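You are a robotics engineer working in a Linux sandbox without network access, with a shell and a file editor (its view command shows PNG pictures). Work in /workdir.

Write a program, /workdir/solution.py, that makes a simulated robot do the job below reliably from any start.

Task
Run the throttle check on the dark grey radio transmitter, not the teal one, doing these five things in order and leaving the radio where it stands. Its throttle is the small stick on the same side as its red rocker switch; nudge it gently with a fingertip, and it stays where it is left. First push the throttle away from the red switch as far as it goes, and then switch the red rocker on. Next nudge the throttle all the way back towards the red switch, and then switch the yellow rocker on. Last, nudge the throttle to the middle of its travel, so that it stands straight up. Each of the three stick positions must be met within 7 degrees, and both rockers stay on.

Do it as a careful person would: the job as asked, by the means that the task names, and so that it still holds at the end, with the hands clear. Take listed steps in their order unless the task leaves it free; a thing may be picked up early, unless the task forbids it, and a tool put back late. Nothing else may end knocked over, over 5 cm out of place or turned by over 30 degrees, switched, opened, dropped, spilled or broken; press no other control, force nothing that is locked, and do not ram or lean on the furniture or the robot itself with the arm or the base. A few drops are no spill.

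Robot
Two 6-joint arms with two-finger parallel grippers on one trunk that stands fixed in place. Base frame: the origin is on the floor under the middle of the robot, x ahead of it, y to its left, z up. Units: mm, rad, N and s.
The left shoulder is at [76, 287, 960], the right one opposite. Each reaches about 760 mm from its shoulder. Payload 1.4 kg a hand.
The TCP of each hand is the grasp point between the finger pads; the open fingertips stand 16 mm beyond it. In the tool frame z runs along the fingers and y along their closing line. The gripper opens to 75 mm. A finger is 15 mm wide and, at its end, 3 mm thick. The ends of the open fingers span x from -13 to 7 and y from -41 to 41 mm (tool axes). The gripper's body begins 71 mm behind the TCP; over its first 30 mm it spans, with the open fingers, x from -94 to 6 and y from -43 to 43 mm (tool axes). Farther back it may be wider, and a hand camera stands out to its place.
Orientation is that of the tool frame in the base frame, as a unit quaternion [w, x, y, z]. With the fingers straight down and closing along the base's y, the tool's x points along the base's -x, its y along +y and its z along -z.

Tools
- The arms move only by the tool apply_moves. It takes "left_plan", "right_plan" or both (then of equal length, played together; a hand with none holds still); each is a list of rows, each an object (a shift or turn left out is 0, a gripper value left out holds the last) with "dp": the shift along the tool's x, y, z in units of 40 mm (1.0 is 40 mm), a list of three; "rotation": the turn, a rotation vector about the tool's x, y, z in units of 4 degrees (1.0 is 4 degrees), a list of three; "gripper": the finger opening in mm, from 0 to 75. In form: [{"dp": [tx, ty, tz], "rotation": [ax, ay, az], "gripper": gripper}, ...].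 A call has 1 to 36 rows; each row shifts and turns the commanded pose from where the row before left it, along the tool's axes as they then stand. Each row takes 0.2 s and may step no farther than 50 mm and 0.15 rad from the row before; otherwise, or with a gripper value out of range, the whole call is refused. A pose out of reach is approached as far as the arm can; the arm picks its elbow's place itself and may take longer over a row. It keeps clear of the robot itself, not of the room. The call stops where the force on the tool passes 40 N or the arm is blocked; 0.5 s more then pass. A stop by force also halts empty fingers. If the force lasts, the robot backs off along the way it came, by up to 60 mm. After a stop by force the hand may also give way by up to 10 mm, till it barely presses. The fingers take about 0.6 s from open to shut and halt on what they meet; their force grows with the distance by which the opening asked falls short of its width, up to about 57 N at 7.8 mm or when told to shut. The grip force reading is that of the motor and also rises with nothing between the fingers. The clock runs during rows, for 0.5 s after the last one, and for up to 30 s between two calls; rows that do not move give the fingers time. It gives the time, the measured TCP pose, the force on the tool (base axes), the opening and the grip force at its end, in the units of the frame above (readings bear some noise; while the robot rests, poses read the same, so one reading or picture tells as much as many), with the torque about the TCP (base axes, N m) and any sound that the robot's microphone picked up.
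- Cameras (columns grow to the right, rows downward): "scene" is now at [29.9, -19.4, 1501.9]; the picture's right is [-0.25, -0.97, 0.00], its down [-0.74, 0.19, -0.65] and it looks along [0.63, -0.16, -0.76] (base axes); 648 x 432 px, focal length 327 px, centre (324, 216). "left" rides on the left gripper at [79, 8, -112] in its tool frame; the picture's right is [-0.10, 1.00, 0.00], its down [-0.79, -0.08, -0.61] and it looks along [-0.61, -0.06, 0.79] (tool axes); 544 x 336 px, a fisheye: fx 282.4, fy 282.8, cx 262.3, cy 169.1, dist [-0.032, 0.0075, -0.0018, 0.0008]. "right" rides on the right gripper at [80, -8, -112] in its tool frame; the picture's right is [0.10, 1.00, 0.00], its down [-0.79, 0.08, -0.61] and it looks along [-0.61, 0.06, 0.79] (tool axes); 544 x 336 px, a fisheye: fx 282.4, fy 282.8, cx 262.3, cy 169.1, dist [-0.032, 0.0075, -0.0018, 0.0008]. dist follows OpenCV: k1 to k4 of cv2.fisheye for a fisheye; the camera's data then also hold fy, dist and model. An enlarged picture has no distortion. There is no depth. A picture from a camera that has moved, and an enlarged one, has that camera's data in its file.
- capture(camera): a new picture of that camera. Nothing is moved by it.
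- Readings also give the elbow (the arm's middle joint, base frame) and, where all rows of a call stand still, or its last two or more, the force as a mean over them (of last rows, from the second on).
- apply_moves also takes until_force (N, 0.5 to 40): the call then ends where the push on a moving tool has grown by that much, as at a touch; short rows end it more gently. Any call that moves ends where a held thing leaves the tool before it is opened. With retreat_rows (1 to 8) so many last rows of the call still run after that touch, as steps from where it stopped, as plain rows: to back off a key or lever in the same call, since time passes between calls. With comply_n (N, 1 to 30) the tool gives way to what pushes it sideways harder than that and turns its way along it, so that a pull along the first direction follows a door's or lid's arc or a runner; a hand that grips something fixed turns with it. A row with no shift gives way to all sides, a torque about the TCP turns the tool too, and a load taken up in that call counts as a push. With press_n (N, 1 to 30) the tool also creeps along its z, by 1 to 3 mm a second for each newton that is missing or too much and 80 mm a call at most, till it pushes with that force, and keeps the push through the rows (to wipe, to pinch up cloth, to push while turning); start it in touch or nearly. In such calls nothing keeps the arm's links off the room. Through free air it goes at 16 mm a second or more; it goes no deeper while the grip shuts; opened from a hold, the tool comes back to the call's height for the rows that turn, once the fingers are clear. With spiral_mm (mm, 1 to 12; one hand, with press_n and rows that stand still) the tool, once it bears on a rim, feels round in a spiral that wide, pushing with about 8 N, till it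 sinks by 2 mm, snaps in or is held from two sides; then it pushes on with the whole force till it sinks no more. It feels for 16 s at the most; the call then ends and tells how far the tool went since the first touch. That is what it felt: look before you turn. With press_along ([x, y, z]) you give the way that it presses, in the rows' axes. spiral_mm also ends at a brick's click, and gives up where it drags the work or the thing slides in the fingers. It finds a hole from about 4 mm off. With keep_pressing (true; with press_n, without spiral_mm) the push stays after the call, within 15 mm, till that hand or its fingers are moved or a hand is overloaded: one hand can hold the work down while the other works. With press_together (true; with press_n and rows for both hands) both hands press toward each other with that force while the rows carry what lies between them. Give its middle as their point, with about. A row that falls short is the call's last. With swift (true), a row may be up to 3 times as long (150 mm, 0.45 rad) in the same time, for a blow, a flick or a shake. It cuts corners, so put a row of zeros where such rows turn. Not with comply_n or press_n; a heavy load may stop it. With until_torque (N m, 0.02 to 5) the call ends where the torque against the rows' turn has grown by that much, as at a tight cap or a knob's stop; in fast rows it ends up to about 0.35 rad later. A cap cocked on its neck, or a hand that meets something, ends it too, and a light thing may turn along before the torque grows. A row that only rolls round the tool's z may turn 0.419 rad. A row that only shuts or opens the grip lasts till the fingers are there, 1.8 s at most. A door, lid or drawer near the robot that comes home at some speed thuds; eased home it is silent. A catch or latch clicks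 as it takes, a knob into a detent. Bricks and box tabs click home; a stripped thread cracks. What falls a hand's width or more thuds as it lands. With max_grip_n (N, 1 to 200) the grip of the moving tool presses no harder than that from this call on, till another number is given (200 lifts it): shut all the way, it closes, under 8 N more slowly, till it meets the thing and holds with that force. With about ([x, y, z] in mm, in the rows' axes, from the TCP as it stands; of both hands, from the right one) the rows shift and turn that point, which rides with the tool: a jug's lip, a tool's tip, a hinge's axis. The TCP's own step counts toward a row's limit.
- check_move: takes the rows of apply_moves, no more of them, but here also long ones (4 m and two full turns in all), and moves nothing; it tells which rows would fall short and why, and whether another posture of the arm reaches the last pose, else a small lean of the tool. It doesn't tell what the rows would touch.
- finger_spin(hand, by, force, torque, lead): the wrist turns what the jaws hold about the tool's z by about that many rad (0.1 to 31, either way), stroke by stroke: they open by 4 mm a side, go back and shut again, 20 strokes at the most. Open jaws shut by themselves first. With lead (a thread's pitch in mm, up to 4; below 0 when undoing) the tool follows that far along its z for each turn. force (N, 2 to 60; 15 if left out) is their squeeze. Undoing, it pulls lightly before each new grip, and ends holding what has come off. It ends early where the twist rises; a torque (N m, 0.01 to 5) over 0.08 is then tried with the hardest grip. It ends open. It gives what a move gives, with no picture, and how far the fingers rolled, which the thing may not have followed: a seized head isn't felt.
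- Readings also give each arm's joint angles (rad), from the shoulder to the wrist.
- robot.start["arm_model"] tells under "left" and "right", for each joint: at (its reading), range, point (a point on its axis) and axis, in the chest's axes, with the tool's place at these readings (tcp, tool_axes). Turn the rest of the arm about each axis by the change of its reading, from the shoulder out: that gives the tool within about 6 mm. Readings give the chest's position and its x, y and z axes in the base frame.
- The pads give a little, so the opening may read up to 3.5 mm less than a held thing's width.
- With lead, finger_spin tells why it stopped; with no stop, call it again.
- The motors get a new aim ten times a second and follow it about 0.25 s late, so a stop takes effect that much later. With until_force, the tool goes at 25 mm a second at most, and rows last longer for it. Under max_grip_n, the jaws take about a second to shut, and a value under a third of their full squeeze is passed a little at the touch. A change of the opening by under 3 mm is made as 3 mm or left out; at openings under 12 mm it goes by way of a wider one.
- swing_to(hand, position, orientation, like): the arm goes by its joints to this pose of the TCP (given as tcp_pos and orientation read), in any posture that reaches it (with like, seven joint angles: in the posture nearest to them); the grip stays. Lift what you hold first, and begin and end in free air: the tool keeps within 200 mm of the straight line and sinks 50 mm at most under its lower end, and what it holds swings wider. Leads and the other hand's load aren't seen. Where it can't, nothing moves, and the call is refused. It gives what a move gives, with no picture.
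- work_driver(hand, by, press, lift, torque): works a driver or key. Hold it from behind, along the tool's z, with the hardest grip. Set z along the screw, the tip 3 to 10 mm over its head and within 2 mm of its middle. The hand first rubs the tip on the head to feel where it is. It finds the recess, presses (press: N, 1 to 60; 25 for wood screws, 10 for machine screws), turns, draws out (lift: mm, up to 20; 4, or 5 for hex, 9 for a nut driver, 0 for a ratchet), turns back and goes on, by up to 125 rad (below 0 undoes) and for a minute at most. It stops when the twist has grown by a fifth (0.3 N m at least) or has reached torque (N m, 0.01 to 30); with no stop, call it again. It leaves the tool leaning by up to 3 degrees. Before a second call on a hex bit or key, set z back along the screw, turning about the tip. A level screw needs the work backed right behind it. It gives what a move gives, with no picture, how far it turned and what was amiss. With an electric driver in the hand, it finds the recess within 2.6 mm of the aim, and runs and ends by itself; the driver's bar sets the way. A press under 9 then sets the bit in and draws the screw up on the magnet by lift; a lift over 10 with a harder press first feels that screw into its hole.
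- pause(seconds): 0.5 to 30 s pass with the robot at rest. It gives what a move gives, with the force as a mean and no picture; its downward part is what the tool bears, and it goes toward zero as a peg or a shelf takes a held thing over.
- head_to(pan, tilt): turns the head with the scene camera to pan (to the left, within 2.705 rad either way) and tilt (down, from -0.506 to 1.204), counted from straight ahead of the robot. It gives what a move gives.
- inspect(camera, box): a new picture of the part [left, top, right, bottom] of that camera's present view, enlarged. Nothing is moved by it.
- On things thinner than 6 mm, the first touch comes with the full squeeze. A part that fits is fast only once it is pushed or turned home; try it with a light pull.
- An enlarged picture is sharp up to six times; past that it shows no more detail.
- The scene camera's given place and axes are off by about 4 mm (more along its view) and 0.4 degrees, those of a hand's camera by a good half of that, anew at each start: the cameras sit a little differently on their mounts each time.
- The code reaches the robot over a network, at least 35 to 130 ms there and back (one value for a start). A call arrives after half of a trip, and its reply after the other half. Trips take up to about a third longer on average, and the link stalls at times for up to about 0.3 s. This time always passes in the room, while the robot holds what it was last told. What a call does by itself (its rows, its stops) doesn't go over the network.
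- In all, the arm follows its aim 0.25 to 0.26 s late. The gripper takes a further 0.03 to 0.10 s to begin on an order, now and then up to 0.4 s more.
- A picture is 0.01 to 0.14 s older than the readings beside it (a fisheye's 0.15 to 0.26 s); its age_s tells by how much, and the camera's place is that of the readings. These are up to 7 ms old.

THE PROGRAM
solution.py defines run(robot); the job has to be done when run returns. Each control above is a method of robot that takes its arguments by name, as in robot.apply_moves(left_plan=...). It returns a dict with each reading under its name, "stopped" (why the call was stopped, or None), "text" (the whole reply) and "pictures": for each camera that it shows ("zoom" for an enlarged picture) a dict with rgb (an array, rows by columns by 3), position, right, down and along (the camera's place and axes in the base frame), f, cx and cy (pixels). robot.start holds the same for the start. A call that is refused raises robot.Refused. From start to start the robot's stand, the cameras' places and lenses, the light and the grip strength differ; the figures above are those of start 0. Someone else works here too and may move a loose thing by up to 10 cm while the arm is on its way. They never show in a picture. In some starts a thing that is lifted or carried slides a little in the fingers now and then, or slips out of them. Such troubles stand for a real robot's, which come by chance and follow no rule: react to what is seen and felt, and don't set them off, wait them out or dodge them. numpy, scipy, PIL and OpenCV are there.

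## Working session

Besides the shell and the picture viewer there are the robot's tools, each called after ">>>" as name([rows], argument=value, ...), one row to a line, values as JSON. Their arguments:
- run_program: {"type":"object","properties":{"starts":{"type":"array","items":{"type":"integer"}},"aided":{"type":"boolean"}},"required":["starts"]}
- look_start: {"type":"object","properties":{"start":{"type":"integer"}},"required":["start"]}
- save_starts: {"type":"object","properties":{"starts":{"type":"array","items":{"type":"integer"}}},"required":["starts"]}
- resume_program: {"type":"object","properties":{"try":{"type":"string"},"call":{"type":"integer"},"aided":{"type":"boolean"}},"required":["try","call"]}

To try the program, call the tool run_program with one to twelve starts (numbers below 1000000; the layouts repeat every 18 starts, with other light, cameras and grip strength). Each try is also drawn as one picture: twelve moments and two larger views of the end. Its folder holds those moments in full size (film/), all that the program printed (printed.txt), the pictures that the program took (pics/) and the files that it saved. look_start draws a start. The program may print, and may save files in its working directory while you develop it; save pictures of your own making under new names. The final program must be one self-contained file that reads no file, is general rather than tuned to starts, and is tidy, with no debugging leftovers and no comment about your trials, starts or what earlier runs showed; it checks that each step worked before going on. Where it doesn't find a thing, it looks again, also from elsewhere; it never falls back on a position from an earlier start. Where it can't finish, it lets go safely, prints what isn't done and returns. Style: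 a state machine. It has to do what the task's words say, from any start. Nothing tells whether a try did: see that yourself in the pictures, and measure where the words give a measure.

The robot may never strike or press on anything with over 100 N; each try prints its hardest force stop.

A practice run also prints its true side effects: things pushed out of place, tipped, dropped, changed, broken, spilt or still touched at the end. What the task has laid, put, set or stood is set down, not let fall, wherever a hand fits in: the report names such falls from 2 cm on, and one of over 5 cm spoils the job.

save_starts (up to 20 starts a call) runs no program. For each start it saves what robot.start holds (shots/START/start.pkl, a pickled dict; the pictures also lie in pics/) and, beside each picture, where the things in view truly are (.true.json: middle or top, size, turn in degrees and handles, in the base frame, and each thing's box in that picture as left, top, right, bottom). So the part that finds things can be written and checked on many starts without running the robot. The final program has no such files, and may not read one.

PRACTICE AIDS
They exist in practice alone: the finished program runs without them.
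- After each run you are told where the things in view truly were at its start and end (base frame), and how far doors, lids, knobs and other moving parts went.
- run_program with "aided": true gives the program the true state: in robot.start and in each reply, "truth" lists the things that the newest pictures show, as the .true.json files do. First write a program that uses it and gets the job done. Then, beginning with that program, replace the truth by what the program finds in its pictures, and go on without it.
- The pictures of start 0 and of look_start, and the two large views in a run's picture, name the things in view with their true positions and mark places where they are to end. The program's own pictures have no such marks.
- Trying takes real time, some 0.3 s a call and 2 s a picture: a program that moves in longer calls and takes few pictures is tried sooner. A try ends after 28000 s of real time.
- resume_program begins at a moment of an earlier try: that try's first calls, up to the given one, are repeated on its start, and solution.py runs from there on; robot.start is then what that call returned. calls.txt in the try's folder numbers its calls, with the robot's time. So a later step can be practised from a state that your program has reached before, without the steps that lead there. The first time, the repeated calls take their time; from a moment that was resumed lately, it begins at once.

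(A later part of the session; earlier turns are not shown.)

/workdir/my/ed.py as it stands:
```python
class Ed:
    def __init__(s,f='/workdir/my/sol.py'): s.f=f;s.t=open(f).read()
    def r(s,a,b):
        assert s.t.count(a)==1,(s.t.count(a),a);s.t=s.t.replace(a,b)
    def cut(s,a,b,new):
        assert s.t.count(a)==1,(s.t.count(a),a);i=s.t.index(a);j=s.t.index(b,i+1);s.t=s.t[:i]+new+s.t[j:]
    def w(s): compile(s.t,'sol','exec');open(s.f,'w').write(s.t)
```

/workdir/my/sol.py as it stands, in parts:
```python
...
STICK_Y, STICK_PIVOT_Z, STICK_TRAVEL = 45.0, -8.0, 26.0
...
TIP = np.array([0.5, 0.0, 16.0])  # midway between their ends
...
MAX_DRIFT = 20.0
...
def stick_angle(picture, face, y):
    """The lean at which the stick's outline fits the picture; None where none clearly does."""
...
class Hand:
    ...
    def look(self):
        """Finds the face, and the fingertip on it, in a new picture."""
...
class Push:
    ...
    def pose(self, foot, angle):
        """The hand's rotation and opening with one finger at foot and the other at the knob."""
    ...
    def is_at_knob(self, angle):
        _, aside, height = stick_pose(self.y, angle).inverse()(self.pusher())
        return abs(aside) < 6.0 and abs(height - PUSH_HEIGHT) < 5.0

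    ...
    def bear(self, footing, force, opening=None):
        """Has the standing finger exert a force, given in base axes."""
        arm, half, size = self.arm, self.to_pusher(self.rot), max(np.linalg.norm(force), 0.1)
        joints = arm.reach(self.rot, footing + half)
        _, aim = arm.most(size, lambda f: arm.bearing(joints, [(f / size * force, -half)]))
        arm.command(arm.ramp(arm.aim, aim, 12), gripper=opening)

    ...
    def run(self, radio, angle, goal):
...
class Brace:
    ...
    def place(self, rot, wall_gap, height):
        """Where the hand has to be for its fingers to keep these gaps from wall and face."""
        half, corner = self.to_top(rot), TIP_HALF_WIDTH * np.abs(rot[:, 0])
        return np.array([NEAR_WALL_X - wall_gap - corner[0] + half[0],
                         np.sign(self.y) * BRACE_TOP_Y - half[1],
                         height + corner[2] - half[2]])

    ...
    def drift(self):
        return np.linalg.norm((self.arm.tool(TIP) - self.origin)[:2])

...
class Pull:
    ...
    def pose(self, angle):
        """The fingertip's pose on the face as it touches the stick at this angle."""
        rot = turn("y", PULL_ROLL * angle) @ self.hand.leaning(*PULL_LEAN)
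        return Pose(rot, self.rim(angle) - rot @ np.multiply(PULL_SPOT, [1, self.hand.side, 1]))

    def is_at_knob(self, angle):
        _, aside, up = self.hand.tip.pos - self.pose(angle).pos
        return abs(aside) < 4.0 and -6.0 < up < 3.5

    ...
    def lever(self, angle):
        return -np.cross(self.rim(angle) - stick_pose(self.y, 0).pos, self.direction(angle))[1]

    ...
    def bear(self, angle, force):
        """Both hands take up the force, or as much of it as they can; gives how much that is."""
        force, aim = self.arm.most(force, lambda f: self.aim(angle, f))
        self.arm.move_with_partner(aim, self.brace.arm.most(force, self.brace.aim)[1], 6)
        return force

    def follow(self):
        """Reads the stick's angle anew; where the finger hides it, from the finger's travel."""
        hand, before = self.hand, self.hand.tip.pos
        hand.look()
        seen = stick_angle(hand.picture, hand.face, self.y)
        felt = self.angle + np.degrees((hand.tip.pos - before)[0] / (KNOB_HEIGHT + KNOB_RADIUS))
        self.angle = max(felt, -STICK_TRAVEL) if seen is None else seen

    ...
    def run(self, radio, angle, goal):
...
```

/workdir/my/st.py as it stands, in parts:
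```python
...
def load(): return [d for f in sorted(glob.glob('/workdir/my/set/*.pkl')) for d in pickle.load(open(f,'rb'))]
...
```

```bash
cd /workdir/my; sed -n 1100,1114p sol.py; cat dev.py | head -80; ls .. ../runs 2>/dev/null | tail -30; cat tr.py
```

```text
            raise Setback("the throttle no longer stands upright")
        return self.step_done(angle)

    def give_up(self):
        for hand in self.hands.values():
            try:
                hand.withdraw()
            except (Setback, self.robot.Refused) as trouble:
                print(f"the {hand.arm.name} hand is not parked: {trouble}")
        print("not done: " + "; ".join(STEPS[state] for state in self.to_do))
        return State.END


def run(robot):
    ThrottleCheck(robot).run()


# ---- practice wrapper
import pickle as _pk, sys as _sys
_LOG=[]
class _Rec:
    def __init__(s,r): s._r=r;s.start=r.start;s.Refused=r.Refused
    def __getattr__(s,n):
        def f(**k):
            o=getattr(s._r,n)(**k);_LOG.append((n,k,o));return o
        return f
_look=Hand.look
def _l(s):
    _look(s);_LOG.append(('look',s.arm.name,dict(face=(s.face.rot,s.face.pos),tip=(s.tip.rot,s.tip.pos),stance=s.stance,place=_sys._getframe(1).f_locals.get('place'),who=_sys._getframe(1).f_code.co_name)))
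Hand.look=_l
_bear=Pull.bear
def _b(s,angle,force):
    f=_bear(s,angle,force);_LOG.append(('bear',0,dict(angle=angle,asked=force,force=f,drift=s.brace.drift(),off=s.hand.tip.pos-s.pose(angle).pos)));return f
Pull.bear=_b
_pa=Push.point_at
def _p(s,angle,force,opening=None):
    _pa(s,angle,force,opening);a=s.reached();_LOG.append(('push',0,dict(angle=a,force=force,opening=opening or 0,gap=s.arm.gap,foot=s.foot(),on=stick_pose(s.y,a).inverse()(s.pusher()))))
_rt=ThrottleCheck.read_throttle
def _r(s):
    _LOG.append(('head',0,dict(angle=stick_angle(*s.overview,s.side*STICK_Y),face=(s.overview[1].rot,s.overview[1].pos))));return _rt(s)
ThrottleCheck.read_throttle=_r
Push.point_at=_p
_init=Setback.__init__
def _i(s,m): _init(s,m);_LOG.append(('setback',m,{}))
Setback.__init__=_i
def run(robot):
    try: ThrottleCheck(_Rec(robot)).run()
    finally: _pk.dump(_LOG,open('log.pkl','wb'))
015_start1
016_start1
017_start0
018_start0
019_start0
020_start0
021_start0
022_start2
023_start0
024_start0
025_start0
026_start1
026_start2
026_start3
026_start4
027_start4
027_start5
027_start6
027_start7
027_start8
027_start9
028_start0
028_start1
029_start118
029_start227
029_start336
029_start445
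029_start554
029_start663
030_start663
import sys,pickle,glob
from rep import *
np.set_printoptions(precision=1,suppress=True,linewidth=200)
S=lambda v,p=1:' '.join('%.*f'%(p,x) for x in v)
def where(pic,fc): return ' '.join('@'+S([*t['centre'][:2],t['yaw']],0) for t in pic.get('truth') or [] if t['name']=='radio transmitter' and abs(t['centre'][1]-fc[1])<130)
L=pickle.load(open(glob.glob('/workdir/runs/%s/log.pkl'%sys.argv[1])[0],'rb'));a,b=int(sys.argv[2]),int(sys.argv[3]);only=sys.argv[4:] 
for i,(n,k,o) in enumerate(L):
    if n=='inspect': pic=o
    if n=='apply_moves': mv=o
    if not a<=i<=b: continue
    if n=='setback': print(i,'SETBACK',k[:150])
    if n=='bear': print(i,'bear %.1f F%.1f/%.1f dr%.0f off %s'%(o['angle'],o['force'],o['asked'],o['drift'],S(o['off'])),truth(pic,'radio throttle stick',fc),where(pic,fc))
    if n=='push': print(i,'push %.1f (%s) open %.0f/%.1f foot %s on %s F %s read %s'%(o['angle'],truth(pic,'radio throttle stick',fc),o['opening'],o['gap'],S(o['foot'][:2]),S(o['on'][1:]),S(o['force'][::2],0),S(mv['right_force'],0)),where(pic,fc))
    if n=='head': fc=o['face'][1];print(i,'head',f(o['angle']),truth(pic,'radio throttle stick',fc),where(pic,fc))
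    if n=='look': fc=o['face'][1]
    if n=='look' and (not only or o['who'] in only):
        T=[t for t in pic.get('truth') or [] if t['name']=='radio transmitter' and abs(t['centre'][1]-o['face'][1][1])<130]
        e='' if o['place'] is None else 'e '+S(o['tip'][1]-o['place'])
        print(i,k[0],o['who'][:4],S(o['tip'][1],0),e,'r%.0f'%np.degrees(np.linalg.norm(to_rotvec(o['tip'][0]@o['stance'].T))),f(truth(pic,'radio throttle stick',o['face'][1])),*[S([*t['centre'][:2],t['yaw'],t['tilt']],0) for t in T[:1]])
```

```bash
cd /workdir/my; cat > fa.py <<'E'
import pickle,glob,sys
for r in sorted(glob.glob('/workdir/runs/027*/log.pkl')+glob.glob('/workdir/runs/030*/log.pkl')+glob.glob('/workdir/runs/028*/log.pkl')):
    L=pickle.load(open(r,'rb'))
    s=['%.0f:%.0f'%(o['angle'],o['force']) for n,k,o in L if n=='bear']
    print(r.split('/')[3],' '.join(s[:34]))
E
python3 fa.py
```

```text
027_start4 26:2 26:4 26:6 26:8 26:10 25:12 25:14 22:15 5:13 -15:13 -22:12 -26:0
027_start5 25:2 26:4 26:6 26:8 26:10 26:12 25:14 26:16 11:14 -10:14 -21:13 -25:0
027_start6 26:2 26:4 26:6 26:8 26:10 26:12 25:14 24:15 15:15 -4:14 -23:13 -23:0
027_start7 26:2 25:4 25:6 25:8 25:10 25:12 25:14 24:16 24:17 25:20 4:17 -16:16 -22:16 -25:0
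027_start8 25:2 26:4 26:6 26:8 26:10 26:12 26:14 26:16 26:18 22:19 5:17 -17:16 -25:0
027_start9 26:2 26:4 26:6 26:8 26:10 26:12 26:14 26:16 26:18 21:19 18:20 3:18 -18:17 -18:0
028_start0 26:2 26:4 26:6 26:8 26:10 26:12 26:14 26:16 25:18 23:19 12:18 -2:17 -15:0 -16:1 -17:3 -17:4 -17:5 -17:7 -17:8 -17:9 -17:10 -17:12 -18:13 -17:14 -18:15 -21:16 -26:0 11:2 11:3 11:5 11:6 11:8 11:10 11:11
028_start1 25:2 26:4 26:6 26:8 26:10 26:12 26:14 26:16 25:18 25:20 13:18 -7:16 -19:0 -19:1 -20:2 -19:3 -19:4 -19:5 -19:6 -19:7 -20:8 -20:9 -20:10 -20:11 -20:11 -20:12 -20:13 -20:14 -21:15 -24:15 -26:0 9:1 9:3 9:4
030_start663 26:2 26:4 26:6 26:8 26:10 26:12 25:14 24:15 22:17 6:15 -15:14 -22:14 -22:15 -22:16 -22:17 -22:17 -22:18 -22:19 -22:20 -22:21 -22:21 -22:22 -22:23 -22:24 -22:25 -22:25 -22:26 -22:26 -22:27 -22:27 -22:27 -22:27 -22:26 -22:27
```

```bash
cd /workdir/my; cp sol.py sol_v30.py; python3 - <<'E'
from ed import Ed
e=Ed()
e.r('''STICK_VIEWS = [((8, 35, -8), 25, 25),  # a lean, and a place forward and outward of the stick
               ((20, 30, -10), -15, 15), ((8, 15, -15), 0, 0)]''','''STICK_VIEWS = [((8, 35, -8), 25, 25),  # a lean, and a place forward and outward of the stick
               ((8, 15, -15), 0, 0), ((20, 30, -10), -15, 15)]''')
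e.r('''PULL_SPOT = (-1.0, 3.5, -8.0)  # where it touches, from TIP
''','''PULL_SPOT = (-1.0, 3.5, -8.0)  # where it touches, from TIP
PULL_GIVE = 1.3  # how far a loaded fingertip appears beyond the knob
PULL_RESERVE = 3.0  # a stick that withstands this much more than moved it is at its stop
''')
e.cut('''    def follow(self):''','''    def run(self, radio, angle, goal):
        self.brace.put_on''','''    def follow(self):
        """Reads the stick's angle anew; where the finger hides it, from the finger's place."""
        hand, angles = self.hand, np.linspace(-STICK_TRAVEL, self.angle, 12)
        hand.look()
        seen = stick_angle(hand.picture, hand.face, self.y)
        places = [self.pose(angle).pos[0] - PULL_GIVE for angle in angles]
        self.angle = np.interp(hand.tip.pos[0], places, angles) if seen is None else seen

    def stroke(self, goal):
        force, limit = 0.0, np.inf
        for _ in range(30):
            before = self.angle
            astray = not self.is_at_knob(before) or self.brace.drift() > MAX_DRIFT
            if before - goal < 2.0 or force > limit or astray:
                break
            force = self.bear(before, force + np.clip(0.15 * (before - goal), 1.0, 2.0))
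            self.follow()
            force *= self.lever(before) / self.lever(self.angle)
            if before - self.angle > 4.0:
                limit = force + PULL_RESERVE
            force = max(0.0, force - min(0.15 * (before - self.angle), 2.0))

''')
e.w()
E
python3 mock.py 2>&1 | tail -12; cp sol.py ../solution.py; python3 tr.py 027_start9 0 2000 none | grep -v push | tail -8
```

```text
done: throttle pushed away from the red switch (+26.0 degrees)
done: red rocker switched on (+7.0 degrees)
done: throttle nudged back towards the red switch (-25.1 degrees)
done: yellow rocker switched on (+7.0 degrees)
done: throttle nudged to the middle (+0.9 degrees)
done: last look with the hands clear (+0.9 degrees)
190 bear 2.6 F17.9/17.9 dr7 off -2.1 -1.9 3.0 2.3 @534 0 -90
194 bear -18.2 F16.8/16.8 dr6 off -2.7 -1.9 2.7 -18.3 @535 0 -90
201 SETBACK the throttle cannot be made out
203 bear -18.2 F0.0/0.0 dr2 off -7.5 -1.9 1.5 -26.0 @535 0 -90
211 head -25.8 -26.0 
244 head -25.8 -26.0 
297 head   1.0 1.3 
301 head   1.4 1.3 
```

>>> run_program(starts=[771,880,989,1234,2345,3456])

```text
start 771: the program ran to its end; ended at 246 s after 211 calls; force stops 0; side effects: none; picture: runs/031_start771/film.png
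truly, at the start (base frame, mm): radio power switch middle [442.0, 2.0, 783.0], turned to -7.0 degrees (shut -7.0, open 7.0); radio arm switch middle [442.0, -102.0, 783.0], turned to -7.0 degrees (shut -7.0, open 7.0); battery pack middle [420.0, 150.0, 759.0], turned 0.0 degrees; radio roll stick middle [492.0, -95.0, 801.0], turned to 0.0 degrees (shut -26.0, open 26.0); radio power switch middle [442.0, -298.0, 783.0], turned to -7.0 degrees (shut -7.0, open 7.0); radio bind button middle [496.0, -50.0, 781.0], slid to -0.0 (shut 0.0, open 3.0); radio transmitter middle [483.0, -50.0, 759.0], turned -90.0 degrees; radio throttle stick middle [479.0, -305.0, 797.0], turned to -26.0 degrees (shut -26.0, open 26.0); sign stand middle [423.0, 350.0, 781.0], turned -90.0 degrees; battery pack middle [560.0, 150.0, 762.0], turned -6.0 degrees; radio bind button middle [496.0, -350.0, 781.0], slid to -0.0 (shut 0.0, open 3.0); radio transmitter middle [483.0, -350.0, 759.0], turned -90.0 degrees; radio arm switch middle [442.0, -402.0, 783.0], turned to -7.0 degrees (shut -7.0, open 7.0); radio roll stick middle [492.0, -395.0, 801.0], turned to 0.0 degrees (shut -26.0, open 26.0); video goggles middle [627.0, 308.0, 789.0], turned -80.0 degrees
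truly, at the end (base frame, mm): radio throttle stick middle [493.0, -5.0, 801.0], turned to -0.1 degrees (shut -26.0, open 26.0); radio power switch middle [443.0, 2.0, 783.0], turned to 7.0 degrees (shut -7.0, open 7.0); radio arm switch middle [443.0, -102.0, 783.0], turned to 7.0 degrees (shut -7.0, open 7.0); radio power switch middle [442.0, -298.0, 783.0], turned to -7.0 degrees (shut -7.0, open 7.0); sign stand middle [423.0, 350.0, 781.0], turned -90.0 degrees; radio throttle stick middle [479.0, -305.0, 797.0], turned to -26.0 degrees (shut -26.0, open 26.0); radio arm switch middle [442.0, -402.0, 783.0], turned to -7.0 degrees (shut -7.0, open 7.0); radio roll stick middle [492.0, -395.0, 801.0], turned to 0.0 degrees (shut -26.0, open 26.0); radio transmitter middle [483.0, -350.0, 759.0], turned -90.0 degrees; radio bind button middle [496.0, -350.0, 781.0], slid to -0.0 (shut 0.0, open 3.0); battery pack middle [420.0, 150.0, 759.0], turned 0.0 degrees; radio roll stick middle [494.0, -95.0, 801.0], turned to 0.0 degrees (shut -26.0, open 26.0); radio transmitter middle [485.0, -50.0, 759.0], turned -90.0 degrees; radio bind button middle [497.0, -50.0, 781.0], slid to -0.0 (shut 0.0, open 3.0); battery pack middle [560.0, 150.0, 762.0], turned -6.0 degrees; video goggles middle [627.0, 308.0, 789.0], turned -80.0 degrees
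truly, parts that move: radio power switch turns from -7 (shut) to 7 (open) degrees: -7 at the start, -7 to -7 on the way, -7 at the end; radio arm switch turns from -7 (shut) to 7 (open) degrees: -7 at the start, -7 to -7 on the way, -7 at the end; radio roll stick turns from -26 (shut) to 26 (open) degrees: 0 at the start, 0 to 0 on the way, 0 at the end; radio power switch turns from -7 (shut) to 7 (open) degrees: -7 at the start, -7 to -7 on the way, -7 at the end; radio bind button slides from 0 (shut) to 3 (open) mm: -0 at the start, -0 to -0 on the way, -0 at the end; radio throttle stick turns from -26 (shut) to 26 (open) degrees: -26 at the start, -26 to -26 on the way, -26 at the end; radio arm switch turns from -7 (shut) to 7 (open) degrees: -7 at the start, -7 to -7 on the way, -7 at the end; radio roll stick turns from -26 (shut) to 26 (open) degrees: 0 at the start, 0 to 0 on the way, 0 at the end
done: throttle pushed away from the red switch (+26.0 degrees)
done: red rocker switched on (+7.0 degrees)
done: throttle nudged back towards the red switch (-25.8 degrees)
done: yellow rocker switched on (+6.5 degrees)
done: throttle nudged to the middle (-0.2 degrees)
done: last look with the hands clear (-0.2 degrees)

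start 880: the program ran to its end; ended at 226 s after 186 calls; force stops 0; side effects: none; picture: runs/031_start880/film.png
truly, at the start (base frame, mm): radio throttle stick middle [485.0, 45.0, 800.0], turned to -13.0 degrees (shut -26.0, open 26.0); radio power switch middle [442.0, 52.0, 783.0], turned to -7.0 degrees (shut -7.0, open 7.0); radio arm switch middle [442.0, -52.0, 783.0], turned to -7.0 degrees (shut -7.0, open 7.0); battery pack middle [420.0, 200.0, 759.0], turned 0.0 degrees; radio roll stick middle [492.0, -45.0, 801.0], turned to 0.0 degrees (shut -26.0, open 26.0); radio power switch middle [442.0, -248.0, 783.0], turned to -7.0 degrees (shut -7.0, open 7.0); radio transmitter middle [483.0, 0.0, 759.0], turned -90.0 degrees; radio throttle stick middle [479.0, -255.0, 797.0], turned to -26.0 degrees (shut -26.0, open 26.0); sign stand middle [423.0, 400.0, 781.0], turned -90.0 degrees; battery pack middle [560.0, 200.0, 762.0], turned -6.0 degrees; radio transmitter middle [483.0, -300.0, 759.0], turned -90.0 degrees; radio arm switch middle [442.0, -352.0, 783.0], turned to -7.0 degrees (shut -7.0, open 7.0); radio roll stick middle [492.0, -345.0, 801.0], turned to 0.0 degrees (shut -26.0, open 26.0)
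truly, at the end (base frame, mm): radio throttle stick middle [497.0, 45.0, 801.0], turned to 0.8 degrees (shut -26.0, open 26.0); radio power switch middle [446.0, 52.0, 783.0], turned to 7.0 degrees (shut -7.0, open 7.0); radio arm switch middle [446.0, -52.0, 783.0], turned to 7.0 degrees (shut -7.0, open 7.0); radio arm switch middle [442.0, -352.0, 783.0], turned to -7.0 degrees (shut -7.0, open 7.0); radio power switch middle [442.0, -248.0, 783.0], turned to -7.0 degrees (shut -7.0, open 7.0); radio throttle stick middle [479.0, -255.0, 797.0], turned to -26.0 degrees (shut -26.0, open 26.0); sign stand middle [423.0, 400.0, 781.0], turned -90.0 degrees; radio roll stick middle [492.0, -345.0, 801.0], turned to 0.0 degrees (shut -26.0, open 26.0); battery pack middle [420.0, 200.0, 759.0], turned 0.0 degrees; radio transmitter middle [483.0, -300.0, 759.0], turned -90.0 degrees; battery pack middle [560.0, 200.0, 762.0], turned -6.0 degrees; radio roll stick middle [496.0, -45.0, 801.0], turned to 0.0 degrees (shut -26.0, open 26.0); video goggles middle [627.0, 358.0, 789.0], turned -80.0 degrees
truly, parts that move: radio throttle stick turns from -26 (shut) to 26 (open) degrees: -13 at the start, -13 to 26 on the way, 26 at the end; radio power switch turns from -7 (shut) to 7 (open) degrees: -7 at the start, -7 to -7 on the way, -7 at the end; radio arm switch turns from -7 (shut) to 7 (open) degrees: -7 at the start, -7 to -7 on the way, -7 at the end; radio roll stick turns from -26 (shut) to 26 (open) degrees: 0 at the start, 0 to 0 on the way, 0 at the end; radio power switch turns from -7 (shut) to 7 (open) degrees: -7 at the start, -7 to -7 on the way, -7 at the end; radio throttle stick turns from -26 (shut) to 26 (open) degrees: -26 at the start,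 -26 to -26 on the way, -26 at the end; radio arm switch turns from -7 (shut) to 7 (open) degrees: -7 at the start, -7 to -7 on the way, -7 at the end; radio roll stick turns from -26 (shut) to 26 (open) degrees: 0 at the start, 0 to 0 on the way, 0 at the end
done: throttle pushed away from the red switch (+26.0 degrees)
done: red rocker switched on (+6.0 degrees)
done: throttle nudged back towards the red switch (-25.4 degrees)
done: yellow rocker switched on (+6.5 degrees)
done: throttle nudged to the middle (+0.6 degrees)
done: last look with the hands clear (+0.6 degrees)

start 989: the program ran to its end; ended at 242 s after 210 calls; force stops 0; side effects: none; picture: runs/031_start989/film.png
truly, at the start (base frame, mm): radio throttle stick middle [485.0, 45.0, 800.0], turned to -13.0 degrees (shut -26.0, open 26.0); radio power switch middle [442.0, 52.0, 783.0], turned to -7.0 degrees (shut -7.0, open 7.0); radio arm switch middle [442.0, -52.0, 783.0], turned to -7.0 degrees (shut -7.0, open 7.0); radio power switch middle [442.0, -248.0, 783.0], turned to -7.0 degrees (shut -7.0, open 7.0); battery pack middle [420.0, 200.0, 759.0], turned 0.0 degrees; radio throttle stick middle [479.0, -255.0, 797.0], turned to -26.0 degrees (shut -26.0, open 26.0); radio roll stick middle [492.0, -45.0, 801.0], turned to 0.0 degrees (shut -26.0, open 26.0); radio transmitter middle [483.0, 0.0, 759.0], turned -90.0 degrees; radio bind button middle [496.0, -300.0, 781.0], slid to -0.0 (shut 0.0, open 3.0); radio arm switch middle [442.0, -352.0, 783.0], turned to -7.0 degrees (shut -7.0, open 7.0); radio transmitter middle [483.0, -300.0, 759.0], turned -90.0 degrees; radio roll stick middle [492.0, -345.0, 801.0], turned to 0.0 degrees (shut -26.0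, open 26.0); sign stand middle [423.0, 400.0, 781.0], turned -90.0 degrees; battery pack middle [560.0, 200.0, 762.0], turned -6.0 degrees
truly, at the end (base frame, mm): radio throttle stick middle [484.0, 40.0, 801.0], turned to 1.4 degrees (shut -26.0, open 26.0); radio power switch middle [433.0, 44.0, 783.0], turned to 7.0 degrees (shut -7.0, open 7.0); radio arm switch middle [439.0, -59.0, 783.0], turned to 7.0 degrees (shut -7.0, open 7.0); radio arm switch middle [442.0, -352.0, 783.0], turned to -7.0 degrees (shut -7.0, open 7.0); radio power switch middle [442.0, -248.0, 783.0], turned to -7.0 degrees (shut -7.0, open 7.0); radio throttle stick middle [479.0, -255.0, 797.0], turned to -26.0 degrees (shut -26.0, open 26.0); sign stand middle [423.0, 400.0, 781.0], turned -90.0 degrees; battery pack middle [420.0, 200.0, 759.0], turned 0.0 degrees; radio roll stick middle [492.0, -345.0, 801.0], turned to 0.0 degrees (shut -26.0, open 26.0); radio transmitter middle [483.0, -300.0, 759.0], turned -90.0 degrees; radio roll stick middle [488.0, -49.0, 801.0], turned to -0.1 degrees (shut -26.0, open 26.0); battery pack middle [560.0, 200.0, 762.0], turned -6.0 degrees; radio transmitter middle [477.0, -5.0, 759.0], turned -87.0 degrees; radio bind button middle [490.0, -4.0, 781.0], slid to -0.0 (shut 0.0, open 3.0); video goggles middle [627.0, 359.0, 789.0], turned -80.0 degrees
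truly, parts that move: radio throttle stick turns from -26 (shut) to 26 (open) degrees: -13 at the start, -13 to 20.1 on the way, 20.1 at the end; radio power switch turns from -7 (shut) to 7 (open) degrees: -7 at the start, -7 to -7 on the way, -7 at the end; radio arm switch turns from -7 (shut) to 7 (open) degrees: -7 at the start, -7 to -7 on the way, -7 at the end; radio power switch turns from -7 (shut) to 7 (open) degrees: -7 at the start, -7 to -7 on the way, -7 at the end; radio throttle stick turns from -26 (shut) to 26 (open) degrees: -26 at the start, -26 to -26 on the way, -26 at the end; radio roll stick turns from -26 (shut) to 26 (open) degrees: 0 at the start, 0 to 0 on the way, 0 at the end; radio bind button slides from 0 (shut) to 3 (open) mm: -0 at the start, -0 to -0 on the way, -0 at the end; radio arm switch turns from -7 (shut) to 7 (open) degrees: -7 at the start, -7 to -7 on the way, -7 at the end
done: throttle pushed away from the red switch (+26.0 degrees)
done: red rocker switched on (+7.5 degrees)
done: throttle nudged back towards the red switch (-26.0 degrees)
done: yellow rocker switched on (+7.0 degrees)
done: throttle nudged to the middle (+1.4 degrees)
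done: last look with the hands clear (+1.4 degrees)

start 1234: the program ran to its end; ended at 231 s after 193 calls; force stops 0; side effects: none; picture: runs/031_start1234/film.png
truly, at the start (base frame, mm): radio throttle stick middle [485.0, -5.0, 800.0], turned to -13.0 degrees (shut -26.0, open 26.0); radio power switch middle [442.0, 2.0, 783.0], turned to -7.0 degrees (shut -7.0, open 7.0); radio arm switch middle [442.0, -102.0, 783.0], turned to -7.0 degrees (shut -7.0, open 7.0); radio roll stick middle [492.0, -95.0, 801.0], turned to 0.0 degrees (shut -26.0, open 26.0); radio power switch middle [442.0, -298.0, 783.0], turned to -7.0 degrees (shut -7.0, open 7.0); battery pack middle [420.0, 150.0, 759.0], turned 0.0 degrees; radio throttle stick middle [479.0, -305.0, 797.0], turned to -26.0 degrees (shut -26.0, open 26.0); radio bind button middle [496.0, -50.0, 781.0], slid to -0.0 (shut 0.0, open 3.0); radio transmitter middle [483.0, -50.0, 759.0], turned -90.0 degrees; radio bind button middle [496.0, -350.0, 781.0], slid to -0.0 (shut 0.0, open 3.0); radio transmitter middle [483.0, -350.0, 759.0], turned -90.0 degrees; radio arm switch middle [442.0, -402.0, 783.0], turned to -7.0 degrees (shut -7.0, open 7.0); radio roll stick middle [492.0, -395.0, 801.0], turned to 0.0 degrees (shut -26.0, open 26.0); sign stand middle [423.0, 350.0, 781.0], turned -90.0 degrees; battery pack middle [560.0, 150.0, 762.0], turned -6.0 degrees
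truly, at the end (base frame, mm): radio throttle stick middle [495.0, -5.0, 801.0], turned to 1.4 degrees (shut -26.0, open 26.0); radio power switch middle [444.0, 2.0, 783.0], turned to 7.0 degrees (shut -7.0, open 7.0); radio arm switch middle [443.0, -102.0, 783.0], turned to 7.0 degrees (shut -7.0, open 7.0); radio power switch middle [442.0, -298.0, 783.0], turned to -7.0 degrees (shut -7.0, open 7.0); sign stand middle [423.0, 350.0, 781.0], turned -90.0 degrees; radio throttle stick middle [479.0, -305.0, 797.0], turned to -26.0 degrees (shut -26.0, open 26.0); radio arm switch middle [442.0, -402.0, 783.0], turned to -7.0 degrees (shut -7.0, open 7.0); radio roll stick middle [492.0, -395.0, 801.0], turned to 0.0 degrees (shut -26.0, open 26.0); radio transmitter middle [483.0, -350.0, 759.0], turned -90.0 degrees; battery pack middle [420.0, 150.0, 759.0], turned 0.0 degrees; radio roll stick middle [493.0, -95.0, 801.0], turned to -0.0 degrees (shut -26.0, open 26.0); radio transmitter middle [485.0, -50.0, 759.0], turned -90.0 degrees; radio bind button middle [498.0, -50.0, 781.0], slid to -0.0 (shut 0.0, open 3.0); battery pack middle [560.0, 150.0, 762.0], turned -6.0 degrees; video goggles middle [627.0, 309.0, 789.0], turned -80.0 degrees
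truly, parts that move: radio throttle stick turns from -26 (shut) to 26 (open) degrees: -13 at the start, -13 to 26 on the way, 26 at the end; radio power switch turns from -7 (shut) to 7 (open) degrees: -7 at the start, -7 to -7 on the way, -7 at the end; radio arm switch turns from -7 (shut) to 7 (open) degrees: -7 at the start, -7 to -7 on the way, -7 at the end; radio roll stick turns from -26 (shut) to 26 (open) degrees: 0 at the start, -0.2 to 0 on the way, -0.1 at the end; radio power switch turns from -7 (shut) to 7 (open) degrees: -7 at the start, -7 to -7 on the way, -7 at the end; radio throttle stick turns from -26 (shut) to 26 (open) degrees: -26 at the start, -26 to -26 on the way, -26 at the end; radio bind button slides from 0 (shut) to 3 (open) mm: -0 at the start, -0 to -0 on the way, -0 at the end; radio arm switch turns from -7 (shut) to 7 (open) degrees: -7 at the start, -7 to -7 on the way, -7 at the end
done: throttle pushed away from the red switch (+26.0 degrees)
done: red rocker switched on (+6.5 degrees)
done: throttle nudged back towards the red switch (-25.8 degrees)
done: yellow rocker switched on (+6.5 degrees)
done: throttle nudged to the middle (+1.4 degrees)
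done: last look with the hands clear (+1.4 degrees)

start 2345: the program ran to its end; ended at 241 s after 207 calls; force stops 0; side effects: none; picture: runs/031_start2345/film.png
truly, at the start (base frame, mm): radio throttle stick middle [485.0, 45.0, 800.0], turned to -13.0 degrees (shut -26.0, open 26.0); radio power switch middle [442.0, 52.0, 783.0], turned to -7.0 degrees (shut -7.0, open 7.0); radio arm switch middle [442.0, -52.0, 783.0], turned to -7.0 degrees (shut -7.0, open 7.0); battery pack middle [420.0, 200.0, 759.0], turned 0.0 degrees; radio roll stick middle [492.0, -45.0, 801.0], turned to 0.0 degrees (shut -26.0, open 26.0); radio power switch middle [442.0, -248.0, 783.0], turned to -7.0 degrees (shut -7.0, open 7.0); radio transmitter middle [483.0, 0.0, 759.0], turned -90.0 degrees; radio throttle stick middle [479.0, -255.0, 797.0], turned to -26.0 degrees (shut -26.0, open 26.0); battery pack middle [560.0, 200.0, 762.0], turned -6.0 degrees; sign stand middle [423.0, 400.0, 781.0], turned -90.0 degrees; radio transmitter middle [483.0, -300.0, 759.0], turned -90.0 degrees; radio bind button middle [496.0, -300.0, 781.0], slid to -0.0 (shut 0.0, open 3.0); radio arm switch middle [442.0, -352.0, 783.0], turned to -7.0 degrees (shut -7.0, open 7.0); radio roll stick middle [492.0, -345.0, 801.0], turned to 0.0 degrees (shut -26.0, open 26.0)
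truly, at the end (base frame, mm): radio throttle stick middle [501.0, 46.0, 801.0], turned to 0.2 degrees (shut -26.0, open 26.0); radio power switch middle [451.0, 54.0, 783.0], turned to 7.0 degrees (shut -7.0, open 7.0); radio arm switch middle [449.0, -50.0, 783.0], turned to 7.0 degrees (shut -7.0, open 7.0); radio power switch middle [442.0, -248.0, 783.0], turned to -7.0 degrees (shut -7.0, open 7.0); radio arm switch middle [442.0, -352.0, 783.0], turned to -7.0 degrees (shut -7.0, open 7.0); radio throttle stick middle [479.0, -255.0, 797.0], turned to -26.0 degrees (shut -26.0, open 26.0); sign stand middle [423.0, 400.0, 781.0], turned -90.0 degrees; radio roll stick middle [492.0, -345.0, 801.0], turned to 0.0 degrees (shut -26.0, open 26.0); battery pack middle [420.0, 200.0, 759.0], turned 0.0 degrees; radio transmitter middle [483.0, -300.0, 759.0], turned -90.0 degrees; radio bind button middle [496.0, -300.0, 781.0], slid to -0.0 (shut 0.0, open 3.0); battery pack middle [560.0, 200.0, 762.0], turned -6.0 degrees; radio roll stick middle [500.0, -44.0, 801.0], turned to -0.0 degrees (shut -26.0, open 26.0); video goggles middle [627.0, 358.0, 789.0], turned -80.0 degrees
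truly, parts that move: radio throttle stick turns from -26 (shut) to 26 (open) degrees: -13 at the start, -13 to 20.8 on the way, 20.8 at the end; radio power switch turns from -7 (shut) to 7 (open) degrees: -7 at the start, -7 to -7 on the way, -7 at the end; radio arm switch turns from -7 (shut) to 7 (open) degrees: -7 at the start, -7 to -7 on the way, -7 at the end; radio roll stick turns from -26 (shut) to 26 (open) degrees: 0 at the start, 0 to 0 on the way, 0 at the end; radio power switch turns from -7 (shut) to 7 (open) degrees: -7 at the start, -7 to -7 on the way, -7 at the end; radio throttle stick turns from -26 (shut) to 26 (open) degrees: -26 at the start, -26 to -26 on the way, -26 at the end; radio bind button slides from 0 (shut) to 3 (open) mm: -0 at the start, -0 to -0 on the way, -0 at the end; radio arm switch turns from -7 (shut) to 7 (open) degrees: -7 at the start, -7 to -7 on the way, -7 at the end
done: throttle pushed away from the red switch (+26.0 degrees)
done: red rocker switched on (+6.5 degrees)
done: throttle nudged back towards the red switch (-25.4 degrees)
done: yellow rocker switched on (+6.0 degrees)
done: throttle nudged to the middle (+0.2 degrees)
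done: last look with the hands clear (-0.2 degrees)

start 3456: the program ran to its end; ended at 248 s after 208 calls; force stops 0; side effects: none; picture: runs/031_start3456/film.png
truly, at the start (base frame, mm): radio power switch middle [492.0, 52.0, 783.0], turned to -7.0 degrees (shut -7.0, open 7.0); radio arm switch middle [492.0, -52.0, 783.0], turned to -7.0 degrees (shut -7.0, open 7.0); battery pack middle [470.0, 200.0, 759.0], turned 0.0 degrees; radio roll stick middle [542.0, -45.0, 801.0], turned to 0.0 degrees (shut -26.0, open 26.0); radio power switch middle [492.0, -248.0, 783.0], turned to -7.0 degrees (shut -7.0, open 7.0); radio transmitter middle [533.0, 0.0, 759.0], turned -90.0 degrees; sign stand middle [473.0, 400.0, 781.0], turned -90.0 degrees; radio throttle stick middle [529.0, -255.0, 797.0], turned to -26.0 degrees (shut -26.0, open 26.0); battery pack middle [610.0, 200.0, 762.0], turned -6.0 degrees; radio arm switch middle [492.0, -352.0, 783.0], turned to -7.0 degrees (shut -7.0, open 7.0); radio transmitter middle [533.0, -300.0, 759.0], turned -90.0 degrees; radio roll stick middle [542.0, -345.0, 801.0], turned to 0.0 degrees (shut -26.0, open 26.0)
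truly, at the end (base frame, mm): radio throttle stick middle [547.0, 45.0, 801.0], turned to 0.6 degrees (shut -26.0, open 26.0); radio power switch middle [497.0, 52.0, 783.0], turned to 7.0 degrees (shut -7.0, open 7.0); radio arm switch middle [496.0, -52.0, 783.0], turned to 7.0 degrees (shut -7.0, open 7.0); radio power switch middle [492.0, -248.0, 783.0], turned to -7.0 degrees (shut -7.0, open 7.0); radio arm switch middle [492.0, -352.0, 783.0], turned to -7.0 degrees (shut -7.0, open 7.0); sign stand middle [473.0, 400.0, 781.0], turned -90.0 degrees; battery pack middle [470.0, 200.0, 759.0], turned 0.0 degrees; radio throttle stick middle [529.0, -255.0, 797.0], turned to -26.0 degrees (shut -26.0, open 26.0); radio roll stick middle [542.0, -345.0, 801.0], turned to 0.0 degrees (shut -26.0, open 26.0); radio transmitter middle [533.0, -300.0, 759.0], turned -90.0 degrees; radio roll stick middle [546.0, -45.0, 801.0], turned to -0.1 degrees (shut -26.0, open 26.0); battery pack middle [610.0, 200.0, 762.0], turned -6.0 degrees
truly, parts that move: radio power switch turns from -7 (shut) to 7 (open) degrees: -7 at the start, -7 to -7 on the way, -7 at the end; radio arm switch turns from -7 (shut) to 7 (open) degrees: -7 at the start, -7 to -7 on the way, -7 at the end; radio roll stick turns from -26 (shut) to 26 (open) degrees: 0 at the start, 0 to 0 on the way, 0 at the end; radio power switch turns from -7 (shut) to 7 (open) degrees: -7 at the start, -7 to -7 on the way, -7 at the end; radio throttle stick turns from -26 (shut) to 26 (open) degrees: -26 at the start, -26 to -26 on the way, -26 at the end; radio arm switch turns from -7 (shut) to 7 (open) degrees: -7 at the start, -7 to -7 on the way, -7 at the end; radio roll stick turns from -26 (shut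) to 26 (open) degrees: 0 at the start, 0 to 0 on the way, 0 at the end; radio throttle stick turns from -26 (shut) to 26 (open) degrees: -13 at the start, -13 to 26 on the way, 26 at the end
done: throttle pushed away from the red switch (+26.0 degrees)
done: red rocker switched on (+7.5 degrees)
done: throttle nudged back towards the red switch (-25.4 degrees)
done: yellow rocker switched on (+6.5 degrees)
done: throttle nudged to the middle (+0.6 degrees)
done: last look with the hands clear (+0.6 degrees)
```

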